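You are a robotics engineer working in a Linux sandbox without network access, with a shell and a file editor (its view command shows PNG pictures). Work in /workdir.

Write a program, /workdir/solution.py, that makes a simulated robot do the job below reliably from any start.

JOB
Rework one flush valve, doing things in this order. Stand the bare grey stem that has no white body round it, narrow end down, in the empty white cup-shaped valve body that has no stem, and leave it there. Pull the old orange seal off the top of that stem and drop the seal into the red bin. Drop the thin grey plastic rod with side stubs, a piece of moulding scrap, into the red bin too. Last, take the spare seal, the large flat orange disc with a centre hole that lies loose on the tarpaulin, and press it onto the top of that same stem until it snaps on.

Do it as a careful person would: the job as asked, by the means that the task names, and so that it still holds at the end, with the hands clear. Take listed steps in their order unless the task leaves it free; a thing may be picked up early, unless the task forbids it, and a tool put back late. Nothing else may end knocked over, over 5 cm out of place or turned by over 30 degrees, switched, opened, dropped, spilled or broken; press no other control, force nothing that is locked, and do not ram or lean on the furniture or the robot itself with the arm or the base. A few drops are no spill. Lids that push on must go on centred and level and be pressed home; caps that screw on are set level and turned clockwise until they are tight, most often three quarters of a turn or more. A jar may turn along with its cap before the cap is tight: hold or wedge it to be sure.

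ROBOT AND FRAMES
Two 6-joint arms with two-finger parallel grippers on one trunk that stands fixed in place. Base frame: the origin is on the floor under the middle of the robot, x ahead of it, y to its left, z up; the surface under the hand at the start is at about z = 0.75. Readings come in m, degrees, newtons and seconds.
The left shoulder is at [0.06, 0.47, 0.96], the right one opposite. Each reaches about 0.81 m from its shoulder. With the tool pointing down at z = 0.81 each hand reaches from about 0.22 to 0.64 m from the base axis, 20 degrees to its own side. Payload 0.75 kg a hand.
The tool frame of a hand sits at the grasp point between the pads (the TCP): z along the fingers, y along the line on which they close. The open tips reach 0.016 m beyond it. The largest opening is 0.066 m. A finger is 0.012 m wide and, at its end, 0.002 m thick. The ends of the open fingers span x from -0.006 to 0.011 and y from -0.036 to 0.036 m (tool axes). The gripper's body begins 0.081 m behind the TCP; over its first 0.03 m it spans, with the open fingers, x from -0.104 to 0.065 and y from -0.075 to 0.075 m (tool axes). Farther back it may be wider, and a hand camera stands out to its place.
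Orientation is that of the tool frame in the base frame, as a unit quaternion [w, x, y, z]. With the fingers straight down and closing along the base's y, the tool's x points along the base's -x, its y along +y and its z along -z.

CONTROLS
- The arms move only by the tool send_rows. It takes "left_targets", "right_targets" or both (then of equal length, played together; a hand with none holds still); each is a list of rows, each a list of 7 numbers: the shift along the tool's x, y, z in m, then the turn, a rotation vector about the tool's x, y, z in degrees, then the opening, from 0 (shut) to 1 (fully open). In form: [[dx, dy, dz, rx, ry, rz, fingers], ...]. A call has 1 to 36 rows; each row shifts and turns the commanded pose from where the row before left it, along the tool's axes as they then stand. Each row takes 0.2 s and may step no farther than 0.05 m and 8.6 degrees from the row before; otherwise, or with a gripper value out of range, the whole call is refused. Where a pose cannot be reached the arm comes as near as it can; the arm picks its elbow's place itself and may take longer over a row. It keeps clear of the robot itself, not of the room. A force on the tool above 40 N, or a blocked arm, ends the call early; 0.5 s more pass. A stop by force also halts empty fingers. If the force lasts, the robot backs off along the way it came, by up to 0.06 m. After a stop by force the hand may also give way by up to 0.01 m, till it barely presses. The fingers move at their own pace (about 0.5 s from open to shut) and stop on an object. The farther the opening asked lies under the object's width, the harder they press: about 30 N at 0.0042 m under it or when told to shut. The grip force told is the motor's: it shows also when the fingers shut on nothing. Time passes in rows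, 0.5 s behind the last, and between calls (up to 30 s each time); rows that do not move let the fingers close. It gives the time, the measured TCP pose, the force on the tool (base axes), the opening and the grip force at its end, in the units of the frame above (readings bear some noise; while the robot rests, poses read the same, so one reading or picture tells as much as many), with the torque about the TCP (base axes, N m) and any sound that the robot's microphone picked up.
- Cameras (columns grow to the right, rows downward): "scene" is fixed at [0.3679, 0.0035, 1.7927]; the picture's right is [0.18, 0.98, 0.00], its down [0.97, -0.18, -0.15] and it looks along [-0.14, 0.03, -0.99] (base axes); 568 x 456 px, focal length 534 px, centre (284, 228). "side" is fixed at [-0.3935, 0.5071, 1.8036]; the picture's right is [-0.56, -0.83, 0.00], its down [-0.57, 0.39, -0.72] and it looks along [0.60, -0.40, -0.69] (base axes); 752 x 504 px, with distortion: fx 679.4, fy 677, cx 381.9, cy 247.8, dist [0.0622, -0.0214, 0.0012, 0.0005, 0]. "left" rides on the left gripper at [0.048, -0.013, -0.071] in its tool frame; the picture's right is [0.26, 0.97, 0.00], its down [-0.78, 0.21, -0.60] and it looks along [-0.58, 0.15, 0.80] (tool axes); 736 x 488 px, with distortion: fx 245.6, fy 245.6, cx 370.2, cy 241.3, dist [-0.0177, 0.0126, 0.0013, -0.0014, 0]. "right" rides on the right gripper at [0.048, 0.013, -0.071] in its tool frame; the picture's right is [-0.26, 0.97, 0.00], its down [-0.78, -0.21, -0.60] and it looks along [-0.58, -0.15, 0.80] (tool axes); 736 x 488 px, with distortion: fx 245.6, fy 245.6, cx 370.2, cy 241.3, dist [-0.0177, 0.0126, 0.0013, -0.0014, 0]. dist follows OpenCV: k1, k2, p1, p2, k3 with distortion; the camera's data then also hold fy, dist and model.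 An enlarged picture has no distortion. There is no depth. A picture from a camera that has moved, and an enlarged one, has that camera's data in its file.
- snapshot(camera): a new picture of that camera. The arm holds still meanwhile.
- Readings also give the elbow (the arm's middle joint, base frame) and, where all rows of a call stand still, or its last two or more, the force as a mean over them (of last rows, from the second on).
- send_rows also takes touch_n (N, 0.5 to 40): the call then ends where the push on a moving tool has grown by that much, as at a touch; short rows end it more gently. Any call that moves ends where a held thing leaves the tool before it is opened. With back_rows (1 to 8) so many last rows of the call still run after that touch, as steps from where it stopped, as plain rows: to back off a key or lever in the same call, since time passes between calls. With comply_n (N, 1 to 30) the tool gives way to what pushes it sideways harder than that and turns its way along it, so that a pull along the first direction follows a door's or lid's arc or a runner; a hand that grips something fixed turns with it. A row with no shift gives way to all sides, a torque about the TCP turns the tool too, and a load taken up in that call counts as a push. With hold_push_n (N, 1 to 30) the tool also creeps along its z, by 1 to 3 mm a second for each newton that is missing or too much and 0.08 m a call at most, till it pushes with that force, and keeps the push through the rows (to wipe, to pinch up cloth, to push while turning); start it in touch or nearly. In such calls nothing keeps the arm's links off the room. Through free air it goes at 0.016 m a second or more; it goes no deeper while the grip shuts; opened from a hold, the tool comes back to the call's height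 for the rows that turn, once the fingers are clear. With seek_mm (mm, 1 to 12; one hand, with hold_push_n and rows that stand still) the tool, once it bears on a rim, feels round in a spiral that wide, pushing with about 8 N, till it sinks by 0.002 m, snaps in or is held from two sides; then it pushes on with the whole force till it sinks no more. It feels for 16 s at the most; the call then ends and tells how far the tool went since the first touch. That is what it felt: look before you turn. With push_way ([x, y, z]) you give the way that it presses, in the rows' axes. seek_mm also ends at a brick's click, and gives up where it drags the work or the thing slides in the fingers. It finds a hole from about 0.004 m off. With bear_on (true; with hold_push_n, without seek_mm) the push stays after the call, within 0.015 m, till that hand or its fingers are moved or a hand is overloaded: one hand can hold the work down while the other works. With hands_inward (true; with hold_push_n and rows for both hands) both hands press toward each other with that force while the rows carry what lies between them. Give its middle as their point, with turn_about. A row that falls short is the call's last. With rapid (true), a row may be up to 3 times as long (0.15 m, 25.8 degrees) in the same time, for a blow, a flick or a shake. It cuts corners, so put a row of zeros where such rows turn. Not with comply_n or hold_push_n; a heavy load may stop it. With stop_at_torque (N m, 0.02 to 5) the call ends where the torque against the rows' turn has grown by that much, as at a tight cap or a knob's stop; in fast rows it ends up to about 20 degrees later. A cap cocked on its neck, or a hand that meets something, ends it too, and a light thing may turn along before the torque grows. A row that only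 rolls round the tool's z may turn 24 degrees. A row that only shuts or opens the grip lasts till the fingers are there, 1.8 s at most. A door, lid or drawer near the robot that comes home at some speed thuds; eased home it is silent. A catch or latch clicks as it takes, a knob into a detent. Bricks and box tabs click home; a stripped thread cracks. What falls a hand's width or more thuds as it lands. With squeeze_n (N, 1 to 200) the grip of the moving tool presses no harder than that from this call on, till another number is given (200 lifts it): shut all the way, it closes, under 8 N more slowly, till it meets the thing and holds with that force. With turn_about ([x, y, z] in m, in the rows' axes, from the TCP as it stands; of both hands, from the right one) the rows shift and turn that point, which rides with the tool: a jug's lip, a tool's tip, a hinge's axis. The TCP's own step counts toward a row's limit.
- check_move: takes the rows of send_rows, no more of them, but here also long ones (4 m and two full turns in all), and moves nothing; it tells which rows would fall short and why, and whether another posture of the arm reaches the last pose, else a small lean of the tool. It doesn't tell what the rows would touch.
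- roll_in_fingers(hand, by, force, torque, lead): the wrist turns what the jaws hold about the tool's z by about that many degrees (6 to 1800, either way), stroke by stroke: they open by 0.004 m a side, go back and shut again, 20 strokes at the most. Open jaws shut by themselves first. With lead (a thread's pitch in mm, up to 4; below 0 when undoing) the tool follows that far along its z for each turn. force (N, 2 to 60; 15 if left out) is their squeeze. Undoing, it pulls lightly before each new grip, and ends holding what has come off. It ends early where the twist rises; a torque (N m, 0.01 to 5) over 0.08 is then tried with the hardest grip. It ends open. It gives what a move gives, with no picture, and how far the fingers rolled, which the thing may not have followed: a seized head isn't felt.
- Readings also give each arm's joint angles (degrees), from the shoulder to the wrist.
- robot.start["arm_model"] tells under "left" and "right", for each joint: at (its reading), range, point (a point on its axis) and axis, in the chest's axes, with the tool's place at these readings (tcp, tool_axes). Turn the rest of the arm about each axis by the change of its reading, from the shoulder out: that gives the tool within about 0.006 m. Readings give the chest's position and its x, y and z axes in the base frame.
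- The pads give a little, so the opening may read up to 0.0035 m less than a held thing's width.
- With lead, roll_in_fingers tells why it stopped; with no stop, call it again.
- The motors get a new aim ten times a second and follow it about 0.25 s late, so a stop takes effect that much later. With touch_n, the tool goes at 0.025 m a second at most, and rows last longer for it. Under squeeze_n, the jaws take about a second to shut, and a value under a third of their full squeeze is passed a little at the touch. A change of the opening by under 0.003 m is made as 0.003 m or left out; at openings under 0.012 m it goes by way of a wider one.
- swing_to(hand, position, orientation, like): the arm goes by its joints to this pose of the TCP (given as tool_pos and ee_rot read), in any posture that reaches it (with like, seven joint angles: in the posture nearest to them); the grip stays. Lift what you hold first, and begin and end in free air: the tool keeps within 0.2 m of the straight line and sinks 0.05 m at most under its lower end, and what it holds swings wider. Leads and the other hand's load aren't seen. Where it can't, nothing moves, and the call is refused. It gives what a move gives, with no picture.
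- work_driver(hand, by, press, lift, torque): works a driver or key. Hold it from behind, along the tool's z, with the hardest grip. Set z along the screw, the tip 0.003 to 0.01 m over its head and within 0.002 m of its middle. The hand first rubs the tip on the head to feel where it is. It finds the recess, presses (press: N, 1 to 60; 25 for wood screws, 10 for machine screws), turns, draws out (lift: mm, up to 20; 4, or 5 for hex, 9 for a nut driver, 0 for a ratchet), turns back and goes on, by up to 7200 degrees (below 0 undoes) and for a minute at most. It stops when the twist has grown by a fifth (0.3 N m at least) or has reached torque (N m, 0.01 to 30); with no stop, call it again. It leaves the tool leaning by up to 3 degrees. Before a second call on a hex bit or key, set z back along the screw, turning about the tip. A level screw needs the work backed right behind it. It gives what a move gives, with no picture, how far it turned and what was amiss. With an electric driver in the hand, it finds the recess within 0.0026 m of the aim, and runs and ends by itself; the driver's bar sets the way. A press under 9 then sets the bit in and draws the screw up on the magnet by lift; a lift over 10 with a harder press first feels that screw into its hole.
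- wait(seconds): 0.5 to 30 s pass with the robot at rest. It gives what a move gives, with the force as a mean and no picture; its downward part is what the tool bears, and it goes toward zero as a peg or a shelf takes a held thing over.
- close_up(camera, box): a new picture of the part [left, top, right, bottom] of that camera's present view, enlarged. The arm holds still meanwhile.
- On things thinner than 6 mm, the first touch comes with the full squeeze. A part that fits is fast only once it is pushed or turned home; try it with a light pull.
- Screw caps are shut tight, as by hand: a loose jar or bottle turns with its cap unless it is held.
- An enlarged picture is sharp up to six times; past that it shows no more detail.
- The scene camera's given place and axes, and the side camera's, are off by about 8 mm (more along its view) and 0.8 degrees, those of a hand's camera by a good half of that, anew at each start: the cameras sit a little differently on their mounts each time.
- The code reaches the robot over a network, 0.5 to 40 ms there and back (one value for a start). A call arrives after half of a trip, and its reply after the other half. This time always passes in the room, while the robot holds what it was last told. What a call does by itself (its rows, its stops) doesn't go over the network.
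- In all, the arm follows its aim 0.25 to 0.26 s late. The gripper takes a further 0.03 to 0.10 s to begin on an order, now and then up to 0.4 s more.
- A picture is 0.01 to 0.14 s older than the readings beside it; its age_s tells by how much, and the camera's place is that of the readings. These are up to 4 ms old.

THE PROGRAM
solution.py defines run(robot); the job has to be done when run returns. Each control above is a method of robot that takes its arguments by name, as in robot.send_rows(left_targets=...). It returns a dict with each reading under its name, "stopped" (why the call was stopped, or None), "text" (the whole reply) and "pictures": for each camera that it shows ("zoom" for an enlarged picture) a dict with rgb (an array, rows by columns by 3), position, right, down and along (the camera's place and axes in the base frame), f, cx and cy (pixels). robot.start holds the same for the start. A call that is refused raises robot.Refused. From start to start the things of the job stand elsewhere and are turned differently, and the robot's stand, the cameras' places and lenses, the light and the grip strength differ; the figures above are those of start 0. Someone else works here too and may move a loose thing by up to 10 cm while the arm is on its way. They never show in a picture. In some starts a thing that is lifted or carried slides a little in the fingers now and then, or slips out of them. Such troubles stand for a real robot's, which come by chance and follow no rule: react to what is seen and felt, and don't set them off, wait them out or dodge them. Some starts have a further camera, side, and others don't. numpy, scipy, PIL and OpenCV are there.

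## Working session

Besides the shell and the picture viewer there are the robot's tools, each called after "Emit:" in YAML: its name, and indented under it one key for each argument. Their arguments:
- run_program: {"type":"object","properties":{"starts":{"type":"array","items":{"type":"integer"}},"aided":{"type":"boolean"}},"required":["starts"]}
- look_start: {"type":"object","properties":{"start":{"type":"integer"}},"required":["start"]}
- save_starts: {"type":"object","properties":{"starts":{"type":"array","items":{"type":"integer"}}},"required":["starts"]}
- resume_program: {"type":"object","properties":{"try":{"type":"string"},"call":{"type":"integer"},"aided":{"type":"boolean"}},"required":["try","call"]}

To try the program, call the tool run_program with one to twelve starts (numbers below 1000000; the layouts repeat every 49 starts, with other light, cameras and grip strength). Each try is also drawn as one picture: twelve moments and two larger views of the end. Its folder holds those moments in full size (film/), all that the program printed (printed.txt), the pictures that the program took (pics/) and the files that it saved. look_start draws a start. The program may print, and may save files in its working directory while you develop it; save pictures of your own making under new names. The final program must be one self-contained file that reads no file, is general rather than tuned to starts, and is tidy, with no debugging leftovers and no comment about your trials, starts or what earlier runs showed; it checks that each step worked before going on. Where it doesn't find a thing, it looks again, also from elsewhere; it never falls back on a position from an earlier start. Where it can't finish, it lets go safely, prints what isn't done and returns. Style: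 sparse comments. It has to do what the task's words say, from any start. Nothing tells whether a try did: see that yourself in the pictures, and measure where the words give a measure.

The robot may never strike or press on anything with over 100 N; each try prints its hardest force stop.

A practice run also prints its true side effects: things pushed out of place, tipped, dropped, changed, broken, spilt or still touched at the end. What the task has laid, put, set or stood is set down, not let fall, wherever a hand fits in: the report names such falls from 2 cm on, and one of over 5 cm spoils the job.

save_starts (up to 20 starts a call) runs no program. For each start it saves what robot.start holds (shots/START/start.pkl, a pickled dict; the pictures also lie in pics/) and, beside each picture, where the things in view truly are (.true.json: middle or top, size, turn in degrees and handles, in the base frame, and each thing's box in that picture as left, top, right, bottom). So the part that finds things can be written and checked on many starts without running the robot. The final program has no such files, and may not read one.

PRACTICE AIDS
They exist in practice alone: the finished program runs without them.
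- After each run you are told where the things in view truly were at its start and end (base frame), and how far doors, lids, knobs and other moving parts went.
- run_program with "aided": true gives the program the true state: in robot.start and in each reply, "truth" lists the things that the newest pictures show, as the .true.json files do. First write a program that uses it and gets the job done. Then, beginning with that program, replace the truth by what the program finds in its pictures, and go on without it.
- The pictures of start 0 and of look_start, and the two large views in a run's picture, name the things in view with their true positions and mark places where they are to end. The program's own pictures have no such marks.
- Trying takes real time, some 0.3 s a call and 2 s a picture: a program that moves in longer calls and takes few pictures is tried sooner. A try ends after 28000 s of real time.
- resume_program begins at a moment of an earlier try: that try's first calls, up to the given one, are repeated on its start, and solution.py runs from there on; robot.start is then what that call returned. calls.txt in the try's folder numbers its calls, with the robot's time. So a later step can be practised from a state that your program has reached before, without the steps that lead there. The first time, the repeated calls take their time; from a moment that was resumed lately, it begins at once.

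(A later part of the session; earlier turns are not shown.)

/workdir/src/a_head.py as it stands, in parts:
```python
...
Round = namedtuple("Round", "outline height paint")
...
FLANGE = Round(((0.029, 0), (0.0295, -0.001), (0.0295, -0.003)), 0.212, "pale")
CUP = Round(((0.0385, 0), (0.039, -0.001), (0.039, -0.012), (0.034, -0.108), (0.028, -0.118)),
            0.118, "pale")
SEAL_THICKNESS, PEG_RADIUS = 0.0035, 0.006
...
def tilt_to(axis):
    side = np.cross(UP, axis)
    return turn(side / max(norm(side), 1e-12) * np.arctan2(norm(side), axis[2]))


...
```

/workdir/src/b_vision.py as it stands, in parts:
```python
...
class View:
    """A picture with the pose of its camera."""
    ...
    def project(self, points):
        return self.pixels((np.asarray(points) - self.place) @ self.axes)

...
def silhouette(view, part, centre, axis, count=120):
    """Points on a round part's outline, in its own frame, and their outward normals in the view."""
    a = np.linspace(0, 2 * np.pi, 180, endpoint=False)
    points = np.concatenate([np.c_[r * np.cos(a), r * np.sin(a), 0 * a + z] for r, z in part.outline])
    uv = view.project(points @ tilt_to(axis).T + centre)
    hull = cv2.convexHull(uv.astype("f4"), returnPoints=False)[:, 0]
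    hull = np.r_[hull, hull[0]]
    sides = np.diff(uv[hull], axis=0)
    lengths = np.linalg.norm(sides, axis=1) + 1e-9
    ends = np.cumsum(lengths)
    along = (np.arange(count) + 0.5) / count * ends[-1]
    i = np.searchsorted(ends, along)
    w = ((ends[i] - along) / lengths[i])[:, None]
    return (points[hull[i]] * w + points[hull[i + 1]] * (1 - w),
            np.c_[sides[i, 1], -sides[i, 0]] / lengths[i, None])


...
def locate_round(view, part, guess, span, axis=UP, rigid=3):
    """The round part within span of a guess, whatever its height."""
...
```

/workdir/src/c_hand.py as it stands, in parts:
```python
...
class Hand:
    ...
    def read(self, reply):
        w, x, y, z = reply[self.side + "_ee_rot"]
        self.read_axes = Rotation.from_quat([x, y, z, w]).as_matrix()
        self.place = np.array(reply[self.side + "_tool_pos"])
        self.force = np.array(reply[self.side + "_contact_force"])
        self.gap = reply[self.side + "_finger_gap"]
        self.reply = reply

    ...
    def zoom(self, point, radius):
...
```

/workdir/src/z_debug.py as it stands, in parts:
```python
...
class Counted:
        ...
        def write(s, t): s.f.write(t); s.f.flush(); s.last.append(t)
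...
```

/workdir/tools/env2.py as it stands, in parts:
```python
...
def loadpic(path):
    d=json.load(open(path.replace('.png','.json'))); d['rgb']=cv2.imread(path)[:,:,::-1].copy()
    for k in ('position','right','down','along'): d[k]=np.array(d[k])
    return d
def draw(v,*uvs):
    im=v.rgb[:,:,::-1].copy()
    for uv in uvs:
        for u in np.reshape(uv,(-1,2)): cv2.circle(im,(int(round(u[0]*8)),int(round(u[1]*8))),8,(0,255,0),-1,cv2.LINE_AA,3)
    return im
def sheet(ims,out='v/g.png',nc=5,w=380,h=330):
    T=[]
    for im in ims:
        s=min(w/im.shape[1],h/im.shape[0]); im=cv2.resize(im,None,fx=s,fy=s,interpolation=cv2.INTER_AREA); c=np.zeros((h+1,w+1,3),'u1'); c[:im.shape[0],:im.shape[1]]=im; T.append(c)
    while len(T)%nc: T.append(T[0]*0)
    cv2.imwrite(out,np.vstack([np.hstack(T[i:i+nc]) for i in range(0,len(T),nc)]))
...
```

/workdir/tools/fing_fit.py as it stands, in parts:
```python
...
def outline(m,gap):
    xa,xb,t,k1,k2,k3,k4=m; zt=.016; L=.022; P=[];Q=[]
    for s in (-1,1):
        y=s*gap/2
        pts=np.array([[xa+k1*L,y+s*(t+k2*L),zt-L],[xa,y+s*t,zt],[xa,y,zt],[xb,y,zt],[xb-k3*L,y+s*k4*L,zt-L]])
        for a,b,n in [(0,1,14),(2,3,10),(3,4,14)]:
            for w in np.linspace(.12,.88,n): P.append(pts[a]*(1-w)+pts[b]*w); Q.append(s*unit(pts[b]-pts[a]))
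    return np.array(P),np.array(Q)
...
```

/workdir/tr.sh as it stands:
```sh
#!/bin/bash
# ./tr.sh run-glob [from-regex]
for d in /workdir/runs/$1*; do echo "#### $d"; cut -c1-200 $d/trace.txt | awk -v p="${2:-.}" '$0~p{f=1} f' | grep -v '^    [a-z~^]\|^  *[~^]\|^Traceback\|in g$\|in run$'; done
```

```bash
cd /workdir && ./tr.sh 028_start2 | cut -c1-170; ls runs/028_start2 | head -20
```

```text
#### /workdir/runs/028_start2
   1.6 R fingers 0.3 0.0196 [ 0.3006 -0.4704  1.1586] F [-0.9 -0.1 -1.6]
   3.3 R fingers 1 0.0659 [ 0.3006 -0.4704  1.1587] F [-1.  -0.3 -0.8]
   3.3 R mount [ 0.0544  0.0072 -0.0762] 0.89
   6.3 L fingers 0.3 0.0196 [0.3493 0.3241 1.1225] F [ 4.2 -2.4  3.2]
   8.1 L fingers 1 0.0659 [0.3493 0.3241 1.1226] F [ 0.  -0.1 -0.4]
   8.1 L mount [ 0.0533 -0.0089 -0.0743] 0.93
== prepare done at call 10, 9 s
  10.2 L survey stem[0.4301 0.14   0.985 ] cup[0.3487 0.2839 0.868 ] bin[ 0.3195 -0.1113  0.75  ] spare[0.5019 0.2616 0.752 ] sprue[0.2865 0.2111 0.753 ]
  12.8 L locate CUP [0.349  0.2743 0.8681] d [ 0.3 -9.6  0.1] n [-2.1 -1.7] fit 0.90
  14.5 L track [0.3322 0.2851 1.06  ] err [ 0.7 -0.6 -1.8] off [-0.7  0.1 -4.4] F [ 3.2 -1.2  6.8]
  14.5 L locate CUP [0.3494 0.2734 0.8686] d [ 0.4 -0.9  0.5] n [-0.2  0. ] fit 0.90
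  16.3 L locate SEAL [0.4324 0.1326 0.986 ] d [ 2.3 -7.5  1. ] n [1.4 1. ] fit 0.94
  19.2 L track [0.4281 0.1364 1.0357] err [ 0.7 -0.4 -0.5] off [ 0.9  1.1 -7.1] F [ 2.8 -3.4  7.9]
  19.2 L locate SEAL [0.4315 0.1312 0.986 ] d [-0.9 -1.4  0. ] n [-0.4 -0.2] fit 0.92
  24.6 L track [0.4302 0.1323 1.0131] err [-0.2  0.1 -0.6] off [ 0.8 -1.3  2.3] F [-13.5  13.   -8.4]
  24.6 L locate SEAL [0.4313 0.1304 0.986 ] d [-0.2 -0.8 -0. ] n [-0.3  0.1] fit 0.87
  28.4 L track [0.4335 0.1284 0.9865] err [-0.2  0.7 -0.3] off [-1.3 -0.1 -6. ] F [1.4 0.7 5.2]
  29.9 L fingers 0 0.0544 [0.4338 0.1283 0.9853] F [ 3.1 -3.2  8.2]
  36.1 L locate CUP [0.3485 0.2785 0.8664] d [-0.9  5.2 -2.2] n [ 0.7 -0.7] fit 0.86
  37.8 L locate SEAL [0.3446 0.2771 1.1351] d [ 1.  -0.5 -0.1] n [ 0.2 -0.6] fit 0.85
  40.0 L track [0.3511 0.2721 1.1251] err [ 0.5 -1.  -1.7] off [ 0.5  1.6 -1.3] F [ 5.2 -5.9  7.8]
  46.1 L track [0.3511 0.2721 1.0251] err [-0.7  0.9  2.3] off [-0.9  1.1 -0.7] F [ 7.9 -5.5  7. ]
  55.0 L bear at [ 2.1 -1.3  0. ] free 9.7 F [ 3.8 -5.1 19.8] off [ -3.2   3.8 -11.8]
  55.8 L ease [0.3514 0.2721 0.9853] F [-3.1  1.9  1.3]
         truth stem[0.348, 0.273, 0.869]/1 cup[0.349, 0.273, 0.809]/0 old[0.347, 0.272, 0.985]/1 spare[0.5, 0.25, 0.752]/0 rod[0.288, 0.199, 0.753]/0
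  57.4 L fingers 1 0.0659 [0.3511 0.2737 0.984 ] F [-3.4  3.7 -1.4]
  62.9 L track [0.3462 0.2768 1.0335] err [-0.1  0.4  0.2] off [ 1.6  0.2 10.3] F [  0.   -0.9 -10.3]
  64.4 L locate SEAL [0.3525 0.2769 0.9864] d [3.2 3.5 0.8] n [ 1.1 -0.2] fit 0.90
  64.4 L locate CUP [0.3534 0.2764 0.8698] d [ 0.8 -0.5  0.4] n [0. 0.] fit 0.42
         truth stem[0.35, 0.274, 0.869]/0 cup[0.349, 0.273, 0.809]/0 old[0.35, 0.274, 0.985]/0 spare[0.5, 0.25, 0.752]/0 rod[0.288, 0.199, 0.753]/0
== stand_stem done at call 80, 64 s
  65.6 L locate SEAL [0.352  0.2772 0.9862] d [-0.6  0.3 -0.1] n [-0.   0.1] fit 0.89
  69.7 L track [0.3474 0.2807 1.036 ] err [-1.   1.7  1.8] off [-0.  -0.6 -3.9] F [-4.2  2.4 -1. ]
  69.7 L locate SEAL [0.3518 0.2762 0.9858] d [-0.1 -1.  -0.4] n [-0.1 -0.2] fit 0.99
  71.7 L track [0.3505 0.2773 1.013 ] err [ 0.4 -0.7  0.6] off [-1.1 -0.  -6.9] F [ 1.5 -0.2  6.9]
  71.7 L locate SEAL [0.3519 0.2757 0.9856] d [ 0.  -0.5 -0.3] n [-0.2  0.1] fit 1.00
  75.4 L track [0.3542 0.2739 0.9861] err [0.1 0.4 0.3] off [-0.9  1.  -6.5] F [ 1.  -2.2  5.4]
  76.9 L fingers 0 0.0544 [0.3551 0.2745 0.9853] F [-0.6  0.1  6.1]
  79.9 L track [0.3551 0.2745 0.9883] err [-1.3  1.2 -0.7] off [ 2.6 -1.7  3. ] F [-9.3  5.9 -5.6]
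 100.3 L track [0.4245 0.1556 0.9876] err [0.3 1.  0. ] off [ 0.5 -3.   0.3] F [-13.8  13.9  -6.5]
 102.6 L bear at [ 2.3 -3.1  0.8] free 4 F [ 12.2 -11.6  12.4] off [-2.4  1.1 -3.5]
 103.3 L ease [0.4266 0.1539 0.9854] F [-3.3  1.9 -0.7]
 104.9 L fingers 1 0.0655 [0.4259 0.1547 0.9852] F [-0.4  0.3 -0.6]
 110.4 L track [0.421  0.1585 1.0347] err [-0.2 -1.1  0.8] off [-0.6  0.8 17.4] F [ 0.   1.4 -9.3]
 112.1 L locate SEAL [0.4221 0.1571 0.9866] d [-0.4  1.5  1. ] n [0.2 0.3] fit 1.00
 112.1 L locate CUP [0.4226 0.1581 0.8702] d [0.5 1.  0.6] n [0. 0.] fit 0.44
         truth stem[0.42, 0.156, 0.869]/0 cup[0.42, 0.157, 0.809]/0 old[0.42, 0.156, 0.985]/0 spare[0.5, 0.25, 0.752]/0 rod[0.288, 0.199, 0.753]/0
         truth stem[0.42, 0.156, 0.869]/0 cup[0.42, 0.157, 0.809]/0 old[0.42, 0.156, 0.985]/0 spare[0.5, 0.25, 0.752]/0 rod[0.288, 0.199, 0.753]/0
 117.5 R swing [0.3475 0.0271 0.9753] [60.1, 21.4, 0.0, 113.6, 0.7, -36.4, -0.7]
 118.4 R locate SEAL_FROM_BELOW [0.4141 0.158  0.993 ] d [-8.   0.9  6.4] n [-1.2 -2. ] fit 0.84
 120.9 R track [0.3775 0.0931 0.9624] err [-1.4  0.   0.5] off [1.8 3.2 8.4] F [ -6.  -13.3   3.4]
 120.9 R locate SEAL_FROM_BELOW [0.4136 0.157  0.9925] d [-0.6 -1.  -0.5] n [ 0.1 -0.1] fit 0.84
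 123.2 R track [0.3892 0.1138 0.9544] err [-0.  -0.   0.6] off [3.8 1.5 8.1] F [ -8.  -14.2   3.4]
 123.2 R locate SEAL_FROM_BELOW [0.413  0.1568 0.993 ] d [-0.5 -0.3  0.5] n [0.5 0.4] fit 0.68
 125.6 R track [0.3946 0.124  0.9513] err [ 0.2 -0.1 -0.2] off [ 1.5  2.3 10.2] F [ -6.9 -10.8   4.2]
 130.0 R track [0.4113 0.1536 0.9411] err [-0.1 -0.2  0.3] off [ 0.8  3.2 11.7] F [-10.  -17.1   4. ]
 131.5 R fingers 0 0.0518 [0.4115 0.1539 0.9412] F [ -4.3 -10.3   2.6]
         truth stem[0.42, 0.156, 0.869]/0 cup[0.42, 0.157, 0.809]/0 old[0.421, 0.156, 0.985]/0 spare[0.5, 0.25, 0.752]/0 rod[0.288, 0.199, 0.753]/0
 132.3 L locate SEAL [0.4229 0.1583 0.9869] d [0.8 1.2 0.3] n [0.4 0.3] fit 0.91
 137.1 L track [0.4185 0.1621 1.0367] err [-1.1  1.8 -1.1] off [-0.4  0.6 16.7] F [-1.8  1.8 -9.6]
 137.1 L locate SEAL [0.4223 0.1575 0.9858] d [-0.6 -0.8 -1.1] n [-0.5 -0.3] fit 0.89
 142.5 L track [0.421  0.1587 1.0129] err [-0.3 -0.5  0.7] off [ 1.8 -0.6  0.3] F [-15.7  12.6  -7.7]
 142.5 L locate SEAL [0.4219 0.157  0.9864] d [-0.4 -0.5  0.5] n [-0.1 -0.3] fit 0.83
 149.4 L track [0.4241 0.1551 0.9869] err [ 0.2 -0.3 -1.1] off [ 1.5 -0.6  4.3] F [-7.8  5.9 -3.2]
 150.9 L fingers 0 0.0548 [0.4243 0.155  0.9861] F [-14.1  12.3  -2.3]
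 154.2 L   TEXT heard: pop
 154.2 R   TEXT heard: pop
 157.3 L track [0.4259 0.1571 1.0198] err [ 0.6 -0.8 -2.1] off [-1.5 -0.7 19. ] F [-0.4  1.1 -8.4]
 161.4 R ease [0.4115 0.1586 0.9409] F [ 7.  15.8  3.7]
 162.8 R fingers 1 0.0659 [0.4112 0.1587 0.9408] F [-2.1 -0.7 -0.8]
 171.6 R swing [ 0.2657 -0.1014  1.0813] [60.8, -6.6, 0.0, 98.4, 0.0, 58.9, 0.4]
         truth stem[0.42, 0.161, 0.869]/0 cup[0.42, 0.161, 0.809]/0 old[0.421, 0.157, 1.095]/2 spare[0.5, 0.25, 0.752]/0 rod[0.288, 0.199, 0.753]/0
 158.5 L locate SEAL [0.423  0.1591 1.093 ] d [-0.1  0.1  0.1] n [-0.8  0.6] fit 0.88
 180.1 L   TEXT heard: thud
 180.1 L fingers 1 0.0655 [ 0.3053 -0.0796  0.9427] F [ 2.3 -4.4  1.3]
== pull_seal done at call 226, 182 s
 184.2 L locate FLANGE [0.4255 0.1611 0.9641] d [3.6 4.1 0.8] n [ 1.8 -0.4] fit 0.82
 184.2 L locate CUP [0.4287 0.1598 0.8707] d [ 3.2 -1.3  0.5] n [0. 0.] fit 0.38
         truth stem[0.42, 0.161, 0.869]/0 cup[0.42, 0.161, 0.809]/0 old[0.305, -0.077, 0.756]/0 spare[0.5, 0.25, 0.752]/0 rod[0.288, 0.199, 0.753]/0
 185.3 L locate FLANGE [0.4252 0.1606 0.9638] d [-0.3 -0.5 -0.3] n [-0.  -0.3] fit 0.90
 189.7 L track [0.4206 0.1641 1.0136] err [-0.8  0.2  0.4] off [-1.   3.1 11. ] F [ 14.8 -13.6   5.1]
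 189.7 L locate FLANGE [0.4237 0.1604 0.9638] d [-1.5 -0.2 -0. ] n [-0.1 -0.5] fit 0.85
 195.2 L track [0.4223 0.1614 0.9909] err [-0.7  1.  -0.9] off [ 1.1 -1.6  0.8] F [-9.7  7.5 -2.1]
 195.2 L locate FLANGE [0.423  0.1604 0.9639] d [-0.6  0.   0.1] n [ 0.1 -0.2] fit 0.78
 199.2 L track [0.4254 0.1586 0.9644] err [-0.9 -0.4 -0.9] off [-1.7  0.9 -6.3] F [ 3.4 -1.8  6.8]
 200.7 L fingers 0 0.0559 [0.4243 0.1579 0.9631] F [ 1.6 -0.8  8.3]
 207.3 L track [0.4243 0.1579 0.9661] err [ 0.3 -0.6 -0.8] off [ 0.7  0.2 10.5] F [ 6.2 -5.6 -0.9]
 228.1 L track [0.3541 0.2738 0.9653] err [ 0.7 -0.1  0.3] off [-2.4  2.2  5.8] F [ 13.4 -10.7   0.7]
 233.4 L bear at [ 0.6 -0.2  0.4] free 4 F [ 4.9 -2.2 10.9] off [-2.3  1.3 -5.6]
 234.2 L ease [0.3546 0.2741 0.9628] F [-5.3  4.1 -1.3]
 235.7 L fingers 1 0.0659 [0.3544 0.2752 0.963 ] F [-2.8  1.4 -0.2]
 241.2 L track [0.3493 0.2789 1.0124] err [ 0.6  0.2 -0.1] off [-0.2 -0.7 10.4] F [ 0.  -0.1 -9.9]
 243.1 L locate FLANGE [0.3597 0.2748 0.9644] d [ 7.2 -2.1  0.6] n [0.1 0.4] fit 0.88
 243.1 L locate CUP [0.364  0.2727 0.8702] d [ 4.3 -2.  -0.2] n [0. 0.] fit 0.36
         truth stem[0.353, 0.274, 0.869]/0 cup[0.354, 0.273, 0.809]/0 old[0.305, -0.077, 0.756]/0 spare[0.5, 0.25, 0.752]/0 rod[0.288, 0.199, 0.753]/0
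         truth stem[0.353, 0.274, 0.869]/0 cup[0.354, 0.273, 0.809]/0 old[0.305, -0.077, 0.756]/0 spare[0.5, 0.25, 0.752]/0 rod[0.288, 0.199, 0.753]/0
== slide_home done at call 311, 243 s
 248.1 L survey stem[0.4301 0.14   0.985 ] spare[0.5019 0.2616 0.752 ] sprue[0.2865 0.211  0.753 ] bin[ 0.3191 -0.1117  0.75  ] cup[0.3838 0.2767 0.868 ]
 250.3 L sprue [0.3039 0.1951 0.7576] d [ 17.4 -15.9   4.6] len 0.1002 ang 0.8
 250.3 L grasp clear 0.028 cost 0.13 gap 0.026 z [ 0.  0. -1.] y [-0.025  -0.9997  0.    ] entry [  0.   0. 274.]
 262.9 L track [0.2809 0.1957 0.846 ] err [ 1.3  0.3 -0. ] off [-2.5  3.  -6. ] F [ 2.2 -3.5  7. ]
 262.9 L sprue [0.2928 0.1953 0.755 ] d [-11.1   0.1  -2.6] len 0.0974 ang 1.6
 265.9 L track [0.2698 0.1958 0.803 ] err [-0.8 -0.   0. ] off [-4.9  1.4 -5.5] F [ 3.  -2.8  6.4]
 265.9 L sprue [0.291  0.1946 0.7562] d [-1.8 -0.6  1.2] len 0.1000 ang 0.4
 267.7 L track [0.268  0.1952 0.7872] err [-0.3 -0.2 -0.8] off [-3.9  1.7 -4. ] F [ 4.2 -3.3  5.1]
 272.3 L bear at [-1.8  2.2 -2.1] free 6.0 F [-5.5  8.1 13.3] off [ 1.3 -3.1 -3.1]
 273.0 L ease [0.2662 0.1977 0.7672] F [-6.5  5.2 -0.2]
 274.6 L fingers 0 0.0048 [0.2669 0.1975 0.7674] F [-4.2  5.2 -0.2]
 274.6 L ease [0.2669 0.1975 0.7674] F [-4.2  5.2 -0.2]
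 277.7 L track [0.2669 0.1975 0.7974] err [ 1.2 -0.3  0.9] off [-1.7 -1.7  7.2] F [ 7.2 -8.3 -9.2]
 285.8 L track [0.2809 0.1957 1.04  ] err [-0.1 -2.  -1.8] off [ 0.2  0.9 12.5] F [ 0.5  0.3 -9. ]
         truth stem[0.353, 0.274, 0.869]/0 cup[0.354, 0.273, 0.809]/0 old[0.305, -0.077, 0.756]/0 spare[0.5, 0.25, 0.752]/0 rod[0.3, 0.193, 1.024]/1
 295.0 L   TEXT heard: thud
 295.0 L fingers 1 0.0659 [ 0.3043 -0.0795  0.9402] F [ 2.5 -4.7  2.8]
== bin_sprue done at call 358, 297 s
 302.6 L survey stem[0.4301 0.14   0.985 ] sprue[0.2865 0.211  0.753 ] bin[ 0.3191 -0.1117  0.75  ] spare[0.502  0.2616 0.752 ] cup[0.384  0.2769 0.868 ]
 302.6 L grasp clear 0.030 cost 0.66 gap 0.066 z [-0.2126 -0.1476 -0.9659] y [-0.5701  0.8216  0.    ] entry [  0.  50. 274.]
 313.4 L track [0.5054 0.2824 0.886 ] err [-0.9 -0.1 -0.5] off [-1.7 -0.4 -2. ] F [-14.7   6.    1.2]
 313.4 L locate SPARE [0.4963 0.2545 0.7506] d [-5.6 -7.1 -1.4] n [-2.3  1.7] fit 1.00
 318.1 L track [0.4997 0.2568 0.8246] err [-1.8 -0.  -1. ] off [-1.8 -0.6 -5. ] F [-1.1  2.1  4.8]
 318.1 L locate SPARE [0.4988 0.2501 0.7503] d [ 2.4 -4.4 -0.3] n [ 1.  -1.3] fit 1.00
 320.4 L track [0.5022 0.2525 0.7943] err [-0.7  0.8  0.7] off [ 1.8 -1.6 -1.3] F [-17.9   8.1   3.5]
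 320.4 L locate SPARE [0.499  0.2502 0.7504] d [0.2 0.1 0.1] n [-0.1 -0.1] fit 1.00
 322.7 L track [0.5024 0.2526 0.7804] err [ 0.8 -0.4  1.3] off [-4.2  1.3 -5. ] F [ 5.3 -2.3  5.3]
 327.8 L bear at [-0.1  0.   0. ] free 5.7 F [-13.4   7.3  11. ] off [ 0.2 -0.4 -7.5]
 331.4 L ease [0.5013 0.2528 0.7649] F [-1.3  0.5 -0.7]
 333.0 L fingers 0 0.0562 [0.5014 0.2527 0.765 ] F [-2.4  1.5 -0.4]
 333.0 L ease [0.5014 0.2527 0.765 ] F [-2.4  1.5 -0.4]
 336.3 L track [0.5014 0.2527 0.795 ] err [ 0.4 -0.6  1.8] off [ 4.1 -1.6 17.8] F [11.7 -3.9 -6.6]
 344.8 L track [0.5054 0.3139 1.04  ] err [0.6 0.3 4.3] off [-2.5  2.1 15. ] F [ -9.    0.8 -10.3]
         truth stem[0.353, 0.274, 0.869]/0 cup[0.354, 0.273, 0.809]/0 old[0.305, -0.077, 0.756]/0 spare[0.503, 0.312, 1.031]/2 rod[0.296, -0.067, 0.761]/63
 344.8 L locate SEAL [0.503  0.312  1.0295] d [-0.8  0.3 -0.2] n [-1.1  0.6] fit 0.91
 349.0 L locate FLANGE [0.3508 0.2745 0.9662] d [-8.9 -0.2  1.8] n [-1.9 -0.3] fit 0.78
 349.0 L locate SEAL [0.4223 0.3073 1.0386] d [-0.   0.  -0.2] n [2.7 0.6] fit 0.91
 351.3 L track [0.4162 0.3033 1.0312] err [-0.2 -0.4  0.9] off [-4.6  1.8  9. ] F [ 20.7 -10.6   6.7]
 351.3 L locate FLANGE [0.355  0.2764 0.9638] d [ 4.2  1.9 -2.5] n [1.8 0.9] fit 0.72
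 354.4 L track [0.3919 0.2521 1.0207] err [-1.4  2.3  2.4] off [ 0.5 -3.5 -2.2] F [-14.3  11.2  -5.1]
 354.4 L locate FLANGE [0.3559 0.2759 0.964 ] d [ 0.9 -0.5  0.2] n [0. 0.] fit 0.71
 357.9 L track [0.3593 0.2734 1.013 ] err [ 0.2 -0.1  0.3] off [-4.3  1.7  7.6] F [ 16.4 -11.1   3.8]
 357.9 L locate SEAL [0.3562 0.2758 0.9985] d [ 0.  -0.   0.1] n [ 0.4 -0.3] fit 0.88
          peg [ 3.  -0.8 -9.7]
 366.4 L track [0.3623 0.2726 1.0099] err [-0.1 -0.3 -0.9] off [ 0.3  0.3 -0.8] F [-6.8  3.4 -0.4]
 366.4 L locate SEAL [0.3589 0.2747 0.9941] d [-0. -0. -0.] n [ 0.2 -0.2] fit 0.88
          peg [-2.6  1.  -5.4]
 368.0 L bear at [ 1.4 -0.3 -1.9] free 4 F [14.7 -9.8 12.7] off [-2.8  1.5 -0.8]
 368.0 L locate SEAL [0.3576 0.2754 0.9901] d [-0. -0. -0.] n [0. 0.] fit 0.89
          peg [-2.5  1.  -3.2]
 368.8 L ease [0.3598 0.2737 1.0052] F [-0.2  0.  -2.8]
 370.4 L track [0.3596 0.2734 1.008 ] err [0.  0.5 0.7] off [-0.8 -0.9  5.2] F [-7.9  7.1 -7.5]
 370.4 L locate SEAL [0.3563 0.2763 0.9939] d [0. 0. 0.] n [ 0.6 -0.2] fit 0.90
          peg [ 0.5 -0.2 -7. ]
 372.7 L bear at [ 0.3 -0.8  0.2] free 4 F [15.4 -9.8  9.5] off [-3.1  1.7  2.7]
 372.7 L locate SEAL [0.357  0.2753 0.9903] d [-0.  0. -0.] n [-0.2  0.1] fit 0.90
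          peg [-1.   0.8 -3.2]
 373.5 L ease [0.3598 0.2734 1.0054] F [ 3.8 -1.5 -3. ]
 378.6 L track [0.3599 0.2738 1.0082] err [ 0.5  0.1 -0.7] off [-3.6  2.3  2.1] F [ 6.7 -5.   1.3]
 378.6 L locate SEAL [0.3572 0.2762 0.9926] d [ 0. -0. -0.] n [-0.1  0.1] fit 0.90
          peg [-0.4 -0.4 -5.6]
 383.2 L bear at [ 0.  -0.  -3.4] free 4 F [ 2.6 -1.   7.2] off [-2.9  0.9 -4.2]
 383.2 L locate SEAL [0.357  0.2757 0.9869] d [ 0. -0.  0.] n [-0.3  0.3] fit 0.88
          peg [ 0.6 -0.3  0.2]
 384.0 L    nudge [-0. -0. -2.] at [ 359.9  273.6 1001.8] F [ 4.9 -1.2 10.4]
 384.8 L   TEXT heard: snap
 384.8 L    nudge [-0. -0. -2.] at [ 359.9  273.6 1000.7] F [ 7.7 -3.  15.5]
 385.5 L ease [0.359  0.2744 1.001 ] F [-6.5  4.7 -2.3]
 387.0 L fingers 1 0.0659 [0.359  0.2744 1.001 ] F [-4.9  3.6 -0.8]
 392.1 L track [0.3667 0.2688 1.0497] err [-0.2 -0.1 -0.4] off [ 0.  -0.7  0.4] F [-15.2  10.7  -8.5]
 393.5 L locate SEAL [0.3536 0.2782 0.9866] d [-3.4  2.5 -0.2] n [0.  0.1] fit 1.00
 393.5 L locate CUP [0.3551 0.278  0.8709] d [ 1.5 -0.2  1.2] n [0. 0.] fit 0.50
         truth stem[0.351, 0.276, 0.869]/0 cup[0.351, 0.275, 0.809]/0 old[0.305, -0.077, 0.756]/0 spare[0.351, 0.276, 0.985]/0 rod[0.296, -0.067, 0.761]/63
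== fit_spare done at call 481, 394 s
Done.
calls.txt
film
film.png
pics
printed.txt
solution.py
state_bin_sprue.txt
state_fit_spare.txt
state_prepare.txt
state_pull_seal.txt
state_slide_home.txt
state_stand_stem.txt
trace.txt
```

```bash
cd /workdir && ./tr.sh 029_start4 | cut -c1-200 | tail -40; sed -n '/^DEBUG_TRUTH/,/^# ---- development/p' solution.py | cut -c1-200 | head -60; cat tools/env2.py; ls tools; nproc
```

```text
down3 [357.3 272.8 973. ] [ 0.5 -3.1  8.3] [  0.6   3.4 -12.2] [-0.1767  0.0078 -0.9842]
  74.5 L track [0.3568 0.2727 0.9882] err [ 0.8 -0.3 -0.6] off [ 0.2  0.1 10.5] F [ 2.3 -1.1 -7.3]
  74.5 L locate SEAL [0.3572 0.277  0.9845] d [ 2.1  3.  -2.6] n [0.1 0.2] fit 0.91
up [357.6 272.4 987.6] [ 2.3 -1.1 -7.3] [3.3 3.6 2.6] [-0.1655  0.0078 -0.9862]
  74.5 L locate SEAL [0.3572 0.277  0.9845] d [ 2.1  3.  -2.6] n [0.2 0.2] fit 0.93
before [357.6 272.4 987.6] [ 2.3 -1.1 -7.3] [3.4 3.6 2.6] [-0.1662  0.0073 -0.9861]
  76.9 L track [0.3597 0.2754 0.985 ] err [ 0.7 -0.1 -0.2] off [-1.6  2.   4.9] F [11.8 -9.5  4.1]
squeeze 8 0.0544 9.1
  79.4 L locate SEAL [0.3566 0.2775 0.9845] d [-0.8  0.6  0.4] n [0.4 0.2] fit 0.88
held [359.9 275.2 984.6] [10.1 -8.7  1.6] [ 4.   0.1 -0.6] [-0.1778  0.0064 -0.984 ]
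  80.8 L fingers 1 0.0655 [0.3596 0.2752 0.9845] F [10.  -9.   1.9]
  80.8 L locate SEAL [0.3567 0.2772 0.9844] d [-0.4  0.3  0.4] n [0.3 0.1] fit 0.91
open [359.6 275.2 984.5] [10.  -9.   1.9] [ 3.5  0.  -0.5] [-0.1772  0.0041 -0.9842]
  80.8 L locate SEAL [0.3567 0.2771 0.9844] d [-0.4  0.3  0.4] n [0.2 0.1] fit 0.90
before [359.6 275.2 984.5] [10.  -9.   1.9] [ 3.4  0.  -0.5] [-0.1767  0.0037 -0.9842]
  81.7 L track [0.3592 0.2755 0.9849] err [ 0.3 -0.2 -0.4] off [-1.1  2.3  5.6] F [11.  -8.   1.1]
squeeze 12 0.0544 9.6
  84.2 L locate SEAL [0.3566 0.2777 0.9844] d [-0.1  0.1  0.5] n [0.3 0.3] fit 0.89
held [359.2 275.9 984.4] [ 6.6 -4.7 -0.4] [ 3.1  0.  -0.5] [-0.1767  0.0069 -0.9842]
  85.6 L fingers 1 0.0655 [0.3592 0.2761 0.9844] F [ 7.2 -6.9  1.5]
  85.6 L locate SEAL [0.3563 0.2769 0.9843] d [-0.4 -0.8  0.4] n [0.4 0. ] fit 0.92
open [359.2 276.1 984.4] [ 7.2 -6.9  1.5] [ 2.8 -0.9 -0.4] [-0.1789  0.0038 -0.9839]
  85.6 L locate SEAL [0.3563 0.2769 0.9843] d [-0.4 -0.8  0.4] n [0.4 0.1] fit 0.90
before [359.2 276.1 984.4] [ 7.2 -6.9  1.5] [ 2.8 -0.9 -0.4] [-0.1781  0.0034 -0.984 ]
  86.5 L track [0.3588 0.2753 0.9848] err [ 0.3  0.9 -0.4] off [-1.1  0.6  6. ] F [ 7.7 -6.3 -1.2]
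squeeze 16 0.0546 16.3
  88.8 L locate SEAL [0.3564 0.2766 0.9847] d [ 0.5 -0.3  0.3] n [0.2 0.2] fit 0.86
held [358.3 275.3 984.9] [ 5.6 -5.1 -0.1] [ 2.4  0.  -0.2] [-0.1759  0.0066 -0.9844]
  90.4 L fingers 1 0.0655 [0.3582 0.2753 0.9851] F [ 4.6 -3.5 -2.2]
  90.4 L locate SEAL [0.3565 0.2766 0.9845] d [ 0.7 -0.3 -0. ] n [0.4 0.1] fit 0.91
open [358.2 275.3 985.1] [ 4.6 -3.5 -2.2] [2.2 0.1 0.2] [-0.1765  0.0056 -0.9843]
  90.4 L locate SEAL [0.3565 0.2766 0.9845] d [ 0.7 -0.3 -0.1] n [0.3 0.1] fit 0.91
before [358.2 275.3 985.1] [ 4.6 -3.5 -2.2] [2.2 0.1 0.2] [-0.1761  0.006  -0.9844]
  91.3 L track [0.3589 0.275  0.985 ] err [-0.6  0.3  0.3] off [0.4 1.2 5.1] F [ 2.5 -2.4 -2.4]
squeeze 22 0.0548 19.9
  93.4 L locate SEAL [0.3568 0.2765 0.9848] d [ 0.7 -0.3 -0.2] n [ 0.1 -0. ] fit 0.86
held [358.6 275.2 985.6] [-0.1  0.5  0.6] [2.3 0.1 0.4] [-0.1769  0.0044 -0.9842]
  95.0 L fingers 1 0.0658 [0.3586 0.275  0.9858] F [ 2.4 -2.3 -2. ]
  95.0 L locate SEAL [0.3578 0.2773 0.9845] d [ 1.7  0.6 -0.8] n [0.5 0.2] fit 0.90
open [358.6 275.  985.8] [ 2.4 -2.3 -2. ] [2.1 1.5 0.9] [-0.1787  0.009  -0.9839]
DEBUG_TRUTH = True
RESUME = ('prepare', 14, b'eJzt13t4XGW9KOCWpBdKKYViLYg4qAcL0pg0SdtUZeVYdMAIcjlgFWqYJqudlDQTJhN6ket2FwRHbg7I5ahFZEsVeYCysbDR6W5BRKVUiii7XhA2h5YiwYoXth7da9aaadMWyuPznPPf+/4xs2at7/L7ft9lZi6uv+7f9xkRu6A0t
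def run(robot):
    job = Job(robot); h = job.left
    h.read(robot.wait(seconds=.5)); h.aim = h.place + [-.001, .0002, -.0036]; h.aim_axes = h.read_axes; h.opening = 0
    h.lean = tilt_to(unit([-.055, -.09, 1])).T
    def see(tag):
        f = h.locate(SEAL, h.place + h.axes @ PAD, .012, .3, UP, "free")
        print(tag, _mm(h.place), h.force, f and _mm(h.axes.T @ (f.centre - h.place)), f and (h.axes.T @ f.axis))
        return f
    see("held"); h.fingers(1); see("open")
    h.track(h.place + .005 * UP, h.axes, .005, .002); see("up5")
    p = h.place.copy()
    for k in range(4):
        h.track(p - .004 * (k + 1) * UP, h.axes, .005, .002); see(f"down{k}")
    h.track(p, h.axes, .005, .002); f = see("up")
    c = p - .005 * UP
    for sq in (8, 12, 16, 22):
        f = see("before"); h.track(f.centre - h.axes @ PAD, h.axes, .005, .001)
        h.opening = 0; h.read(robot.send_rows(left_targets=[[0] * 7] * 6, squeeze_n=sq)); print("squeeze", sq, h.gap, h.reply["left_grasp_force"]); see("held")
        h.fingers(1); see("open")

# ---- development tracing
import os,json,pickle,glob,sys
sys.path.insert(0,'/workdir')
for _f in sorted(glob.glob('/workdir/src/[a-y]_*.py')): exec(open(_f).read())
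np.set_printoptions(precision=4,suppress=True,linewidth=200)
from tools.spr import things
def loadpic(path):
    d=json.load(open(path.replace('.png','.json'))); d['rgb']=cv2.imread(path)[:,:,::-1].copy()
    for k in ('position','right','down','along'): d[k]=np.array(d[k])
    return d
def draw(v,*uvs):
    im=v.rgb[:,:,::-1].copy()
    for uv in uvs:
        for u in np.reshape(uv,(-1,2)): cv2.circle(im,(int(round(u[0]*8)),int(round(u[1]*8))),8,(0,255,0),-1,cv2.LINE_AA,3)
    return im
def sheet(ims,out='v/g.png',nc=5,w=380,h=330):
    T=[]
    for im in ims:
        s=min(w/im.shape[1],h/im.shape[0]); im=cv2.resize(im,None,fx=s,fy=s,interpolation=cv2.INTER_AREA); c=np.zeros((h+1,w+1,3),'u1'); c[:im.shape[0],:im.shape[1]]=im; T.append(c)
    while len(T)%nc: T.append(T[0]*0)
    cv2.imwrite(out,np.vstack([np.hstack(T[i:i+nc]) for i in range(0,len(T),nc)]))
def start(s): return pickle.load(open(f'/workdir/shots/{s}/start.pkl','rb'))
a4.py
env.py
env2.py
fing_fit.py
grid.py
layouts.py
mont.py
spr.py
t_fl.py
t_peg.py
t_plan.py
t_round.py
t_spr.py
2
```

```bash
cd /workdir && ls runs/028_start8/pics | head -30; ./tr.sh 028_start8 | cut -c1-150 | head -24; sed -n 1,12p runs/028_start8/calls.txt | cut -c1-200; python3 - <<'E'
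import json
d=json.load(open('/workdir/shots/8/pics/000_scene.true.json')) if __import__('os').path.exists('/workdir/shots/8/pics/000_scene.true.json') else None
print(str(d)[:2500])
E
```

```text
000_left.json
000_left.png
000_right.json
000_right.png
000_scene.json
000_scene.png
000_side.json
000_side.png
002_zoom.json
002_zoom.png
004_zoom.json
004_zoom.png
008_zoom.json
008_zoom.png
010_zoom.json
010_zoom.png
014_scene.json
014_scene.png
016_zoom.json
016_zoom.png
021_zoom.json
021_zoom.png
023_side.json
023_side.png
025_scene.json
025_scene.png
027_zoom.json
027_zoom.png
032_zoom.json
032_zoom.png
#### /workdir/runs/028_start8
   1.6 R fingers 0.3 0.0196 [ 0.2729 -0.0981  1.0937] F [5.9 9.6 8. ]
   3.4 R fingers 1 0.0655 [ 0.2728 -0.0982  1.0936] F [1.8 4.8 3.8]
   3.4 R mount [ 0.0462  0.0137 -0.0705] 0.87
   7.7 L fingers 0.3 0.0199 [0.2994 0.1909 1.0947] F [-3.4  2.5 -2.8]
   9.9 L fingers 1 0.0658 [0.2994 0.1909 1.0946] F [ 2.7 -3.8  5.1]
   9.9 L mount [ 0.0475 -0.0134 -0.063 ] 0.95
== prepare done at call 10, 12 s
  12.8 L survey stem[0.5384 0.0758 0.985 ] cup[0.4595 0.216  0.868 ] bin[ 0.4283 -0.1737  0.75  ] spare[0.6086 0.1937 0.752 ]
  16.0 L locate CUP [0.4577 0.2083 0.8629] d [-1.8 -7.7 -5.1] n [ 1.8 -0.5] fit 0.67
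  18.5 L track [0.3226 0.2941 1.06  ] err [-1.2  0.4  0.6] off [ 2.4 -2.7 -0.4] F [-6.4  6.4 -7.4]
  18.5 L locate CUP NONE [0.4577 0.2083 0.8629]
Trouble: the cup has moved
         truth stem[0.53, 0.08, 0.869]/0 cup[0.45, 0.22, 0.809]/0 old[0.53, 0.08, 0.985]/0 spare[0.6, 0.2, 0.752]/0 rod[0.378, 0.021, 0.753]/0
  21.5 L survey bin[ 0.4281 -0.1736  0.75  ] spare[0.6086 0.1937 0.752 ] stem[0.5384 0.0758 0.985 ] cup[0.4595 0.2159 0.868 ] sprue[0.3871 0.0221 0.75
  24.8 L locate CUP [0.4626 0.2031 0.8651] d [  3.1 -12.8  -2.9] n [ 0.8 -0.8] fit 0.72
  27.7 L track [0.3276 0.2889 1.06  ] err [ 0.1 -0.1  1.4] off [ 2.2 -1.6  0.4] F [-7.6  3.9 -7.5]
  27.7 L locate CUP [0.4538 0.212  0.861 ] d [-8.9  8.9 -4.1] n [-1.5  1.3] fit 0.60
  30.4 L locate SEAL [0.5297 0.0836 0.9846] d [-8.7  7.9 -0.4] n [0.1 1.4] fit 1.00
  33.3 L track [0.5095 0.1003 1.0273] err [ 1.4 -0.7  0.3] off [ 0.1  2.2 -6.3] F [ 0.7 -0.7  6.3]
  33.3 L locate SEAL [0.5305 0.0835 0.9845] d [ 0.7 -0.2 -0.1] n [ 0.  -0.8] fit 0.95
  37.0 L track [0.5204 0.0917 1.0084] err [ 0.2 -1.1 -0.6] off [-1.1  1.4  0.3] F [ 6.5 -4.8  5.5]
  37.0 L locate SEAL [0.5308 0.0839 0.9846] d [0.3 0.5 0.1] n [-0.4  0.2] fit 0.93
  41.0 L track [0.5327 0.0824 0.9863] err [0.5 0.3 0.4] off [ 1.5  1.2 -1.4] F [-17.2  11.7  -4.3]
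1 1.6 s send_rows
2 1.6 s close_up
3 3.4 s send_rows
4 3.4 s close_up
5 5.9 s send_rows
6 7.7 s send_rows
7 7.7 s close_up
8 9.9 s send_rows
9 9.9 s close_up
10 12.1 s send_rows
11 12.8 s send_rows
12 12.8 s snapshot
{'time_s': 0.0, 'things': [{'name': 'pull-out valve stem', 'centre': [0.53, 0.08, 0.869], 'size': [0.059, 0.059, 0.238], 'yaw': -90.0, 'tilt': 0, 'foot_top_z': [0.75, 0.988], 'box': [327, 196, 359, 243]}, {'name': 'take-apart flush valve', 'centre': [0.45, 0.22, 0.809], 'size': [0.078, 0.078, 0.118], 'yaw': -90.0, 'tilt': 0, 'foot_top_z': [0.75, 0.868], 'box': [296, 138, 332, 187]}, {'name': 'orange seal', 'centre': [0.53, 0.08, 0.985], 'size': [0.058, 0.058, 0.004], 'yaw': -90.0, 'tilt': 0, 'foot_top_z': [0.983, 0.987], 'box': [329, 184, 361, 214]}, {'name': 'reject bin', 'centre': [0.42, -0.17, 0.812], 'size': [0.2, 0.26, 0.125], 'yaw': 0.0, 'tilt': 0, 'foot_top_z': [0.75, 0.875], 'handles': [[0.42, -0.297, 0.815]], 'box': [186, 253, 321, 412]}, {'name': 'plastic sprue', 'centre': [0.378, 0.021, 0.753], 'size': [0.099, 0.011, 0.007], 'yaw': -100.0, 'tilt': 0, 'foot_top_z': [0.749, 0.757], 'box': [255, 227, 273, 260]}]}
```

```bash
cd /workdir && cat > /tmp/c.py <<'E'
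exec(open('tools/env2.py').read())
ims=[]
for f in ('028_start8/pics/016_zoom','028_start8/pics/021_zoom','028_start8/pics/032_zoom'):
    p=loadpic(f'runs/{f}.png'); v=View(p)
    r=locate_round(v,CUP,np.array([.45,.22,.868]),.04)
    pts,_=silhouette(v,CUP,r.centre,r.axis)
    print(r)
    ims.append(draw(v,v.project(pts@tilt_to(r.axis).T+r.centre)))
sheet(ims,nc=3,w=520,h=480)
E
python3 /tmp/c.py
```

```text
namespace(centre=array([0.4479, 0.2183, 0.8654]), axis=array([ 0.0074, -0.0033,  1.    ]), fit=np.float64(0.65))
namespace(centre=array([0.4472, 0.2194, 0.8651]), axis=array([ 0.0041, -0.0025,  1.    ]), fit=np.float64(0.6))
namespace(centre=array([0.4468, 0.2196, 0.8657]), axis=array([ 0.0035, -0.0009,  1.    ]), fit=np.float64(0.6083333333333333))
```

View /workdir/v/g.png

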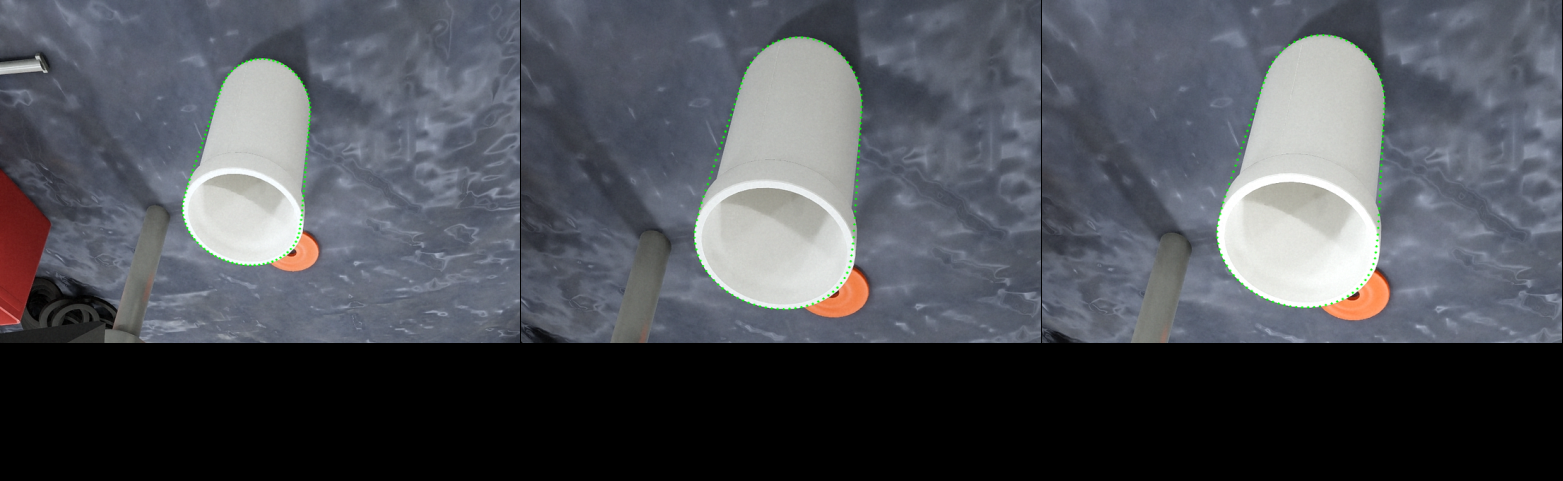

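```bash
cd /workdir && python3 - <<'E'
import re
p='src/b_vision.py'; s=open(p).read()
s=s.replace("""    ends = np.cumsum(lengths)
    along = (np.arange(count) + 0.5) / count * ends[-1]""","""    bridging = abs(np.diff(hull // len(a))) > 1
    ends = np.cumsum(lengths * ~bridging)
    along = (np.arange(count) + 0.5) / count * ends[-1]""")
open(p,'w').write(s)
p='src/a_head.py'; s=open(p).read()
s=s.replace("""CUP = Round(((0.0385, 0), (0.039, -0.001), (0.039, -0.012), (0.034, -0.108), (0.028, -0.118)),
            0.118, "pale")""","""CUP = Round(((0.0385, 0), (0.039, -0.001), (0.039, -0.012), (0.034, -0.013), (0.034, -0.108),
             (0.028, -0.118)), 0.118, "pale")""")
open(p,'w').write(s)
E
cat > /tmp/c.py <<'E'
exec(open('tools/env2.py').read())
ims=[]
F=[('028_start8/pics/016_zoom',(.45,.22)),('028_start8/pics/021_zoom',(.45,.22)),('028_start8/pics/032_zoom',(.45,.22))]
fs=sorted(glob.glob('runs/028_start2/pics/*zoom.png'))[4:6]+sorted(glob.glob('runs/028_start2/pics/*zoom.png'))[9:10]
F+=[(f[5:-4],(.35,.275)) for f in fs]
for body in ([(0.034, -0.108),(0.028, -0.118)],[(0.035, -0.108),(0.028, -0.118)],[(0.035, -0.112),(0.030, -0.118)],[(0.034, -0.112),(0.030, -0.118)],[(0.034, -0.104),(0.026, -0.118)],[(0.033, -0.108),(0.028, -0.118)]):
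  C=Round(CUP.outline[:4]+tuple(body),.118,'pale'); out=[]
  for f,g in F:
    p=loadpic(f'runs/{f}.png'); v=View(p)
    r=locate_round(v,C,np.array([*g,.868]),.04)
    out.append((round(r.fit,2),round(r.centre[2],4)))
    if len(ims)<6:
        pts,_=silhouette(v,C,r.centre,r.axis); ims.append(draw(v,v.project(pts@tilt_to(r.axis).T+r.centre)))
  print(body,*[f'{a} {b};' for a,b in out])
sheet(ims,nc=3,w=480,h=330)
E
python3 /tmp/c.py; cat tools/t_round.py | head -30
```

```text
[(0.034, -0.108), (0.028, -0.118)] 0.82 0.8669; 0.78 0.8653; 0.8 0.866; 0.98 0.8646; 0.96 0.8656; 0.97 0.8608;
[(0.035, -0.108), (0.028, -0.118)] 0.69 0.8648; 0.63 0.865; 0.62 0.8654; 0.98 0.8645; 0.99 0.8653; 0.94 0.8606;
[(0.035, -0.112), (0.03, -0.118)] 0.79 0.862; 0.76 0.8613; 0.77 0.8616; 0.98 0.8644; 0.95 0.8652; 0.97 0.8606;
[(0.034, -0.112), (0.03, -0.118)] 0.79 0.864; 0.77 0.8626; 0.77 0.8636; 0.99 0.8645; 0.96 0.8655; 0.96 0.8608;
[(0.034, -0.104), (0.026, -0.118)] 0.88 0.8701; 0.84 0.8695; 0.85 0.8701; 1.0 0.8647; 0.97 0.8656; 0.96 0.8609;
[(0.033, -0.108), (0.028, -0.118)] 0.99 0.8699; 0.89 0.8691; 0.95 0.8697; 0.98 0.8648; 0.97 0.8658; 0.96 0.861;
exec(open('/workdir/tools/env2.py').read())
from multiprocessing import Pool
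import time
def one(s):
    d=start(s); T=things(s); S=np.array(T['orange seal']['centre']); out=[]
    for cam in ('scene','side','left','right'):
        v=View(d['pictures'][cam])
        for n,part,P in (('seal',SEAL,S),('spare',SPARE,S+[.07,.12,-.233]),('cup',CUP,S+[-.08,.14,-.117])):
            f=find_round(v,part,BENCH)
            out.append((s,cam,n,None if f is None else (norm(f.centre-P),f.fit,f.rank,f.centre)))
    return out
if __name__=='__main__':
    t=time.time(); R=sum(Pool(os.cpu_count()).map(one,range(60)),[]); print(time.time()-t,os.cpu_count())
    for cam in ('scene','side','left','right'):
        for n in ('seal','spare','cup'):
            r=[x for x in R if x[1]==cam and x[2]==n]; good=[x[3] for x in r if x[3] and x[3][0]<.07]
            print(cam,n,'good',len(good),'maxerr %.3f minfit %.2f minrank %.2f'%(max(g[0] for g in good),min(g[1] for g in good),min(g[2] for g in good)) if good else '','none',[x[0] for x in r if not x[3]] if cam=='scene' else '','wrong',[(x[0],round(x[3][1],2),round(x[3][2],2)) for x in r if x[3] and x[3][0]>=.07])
```

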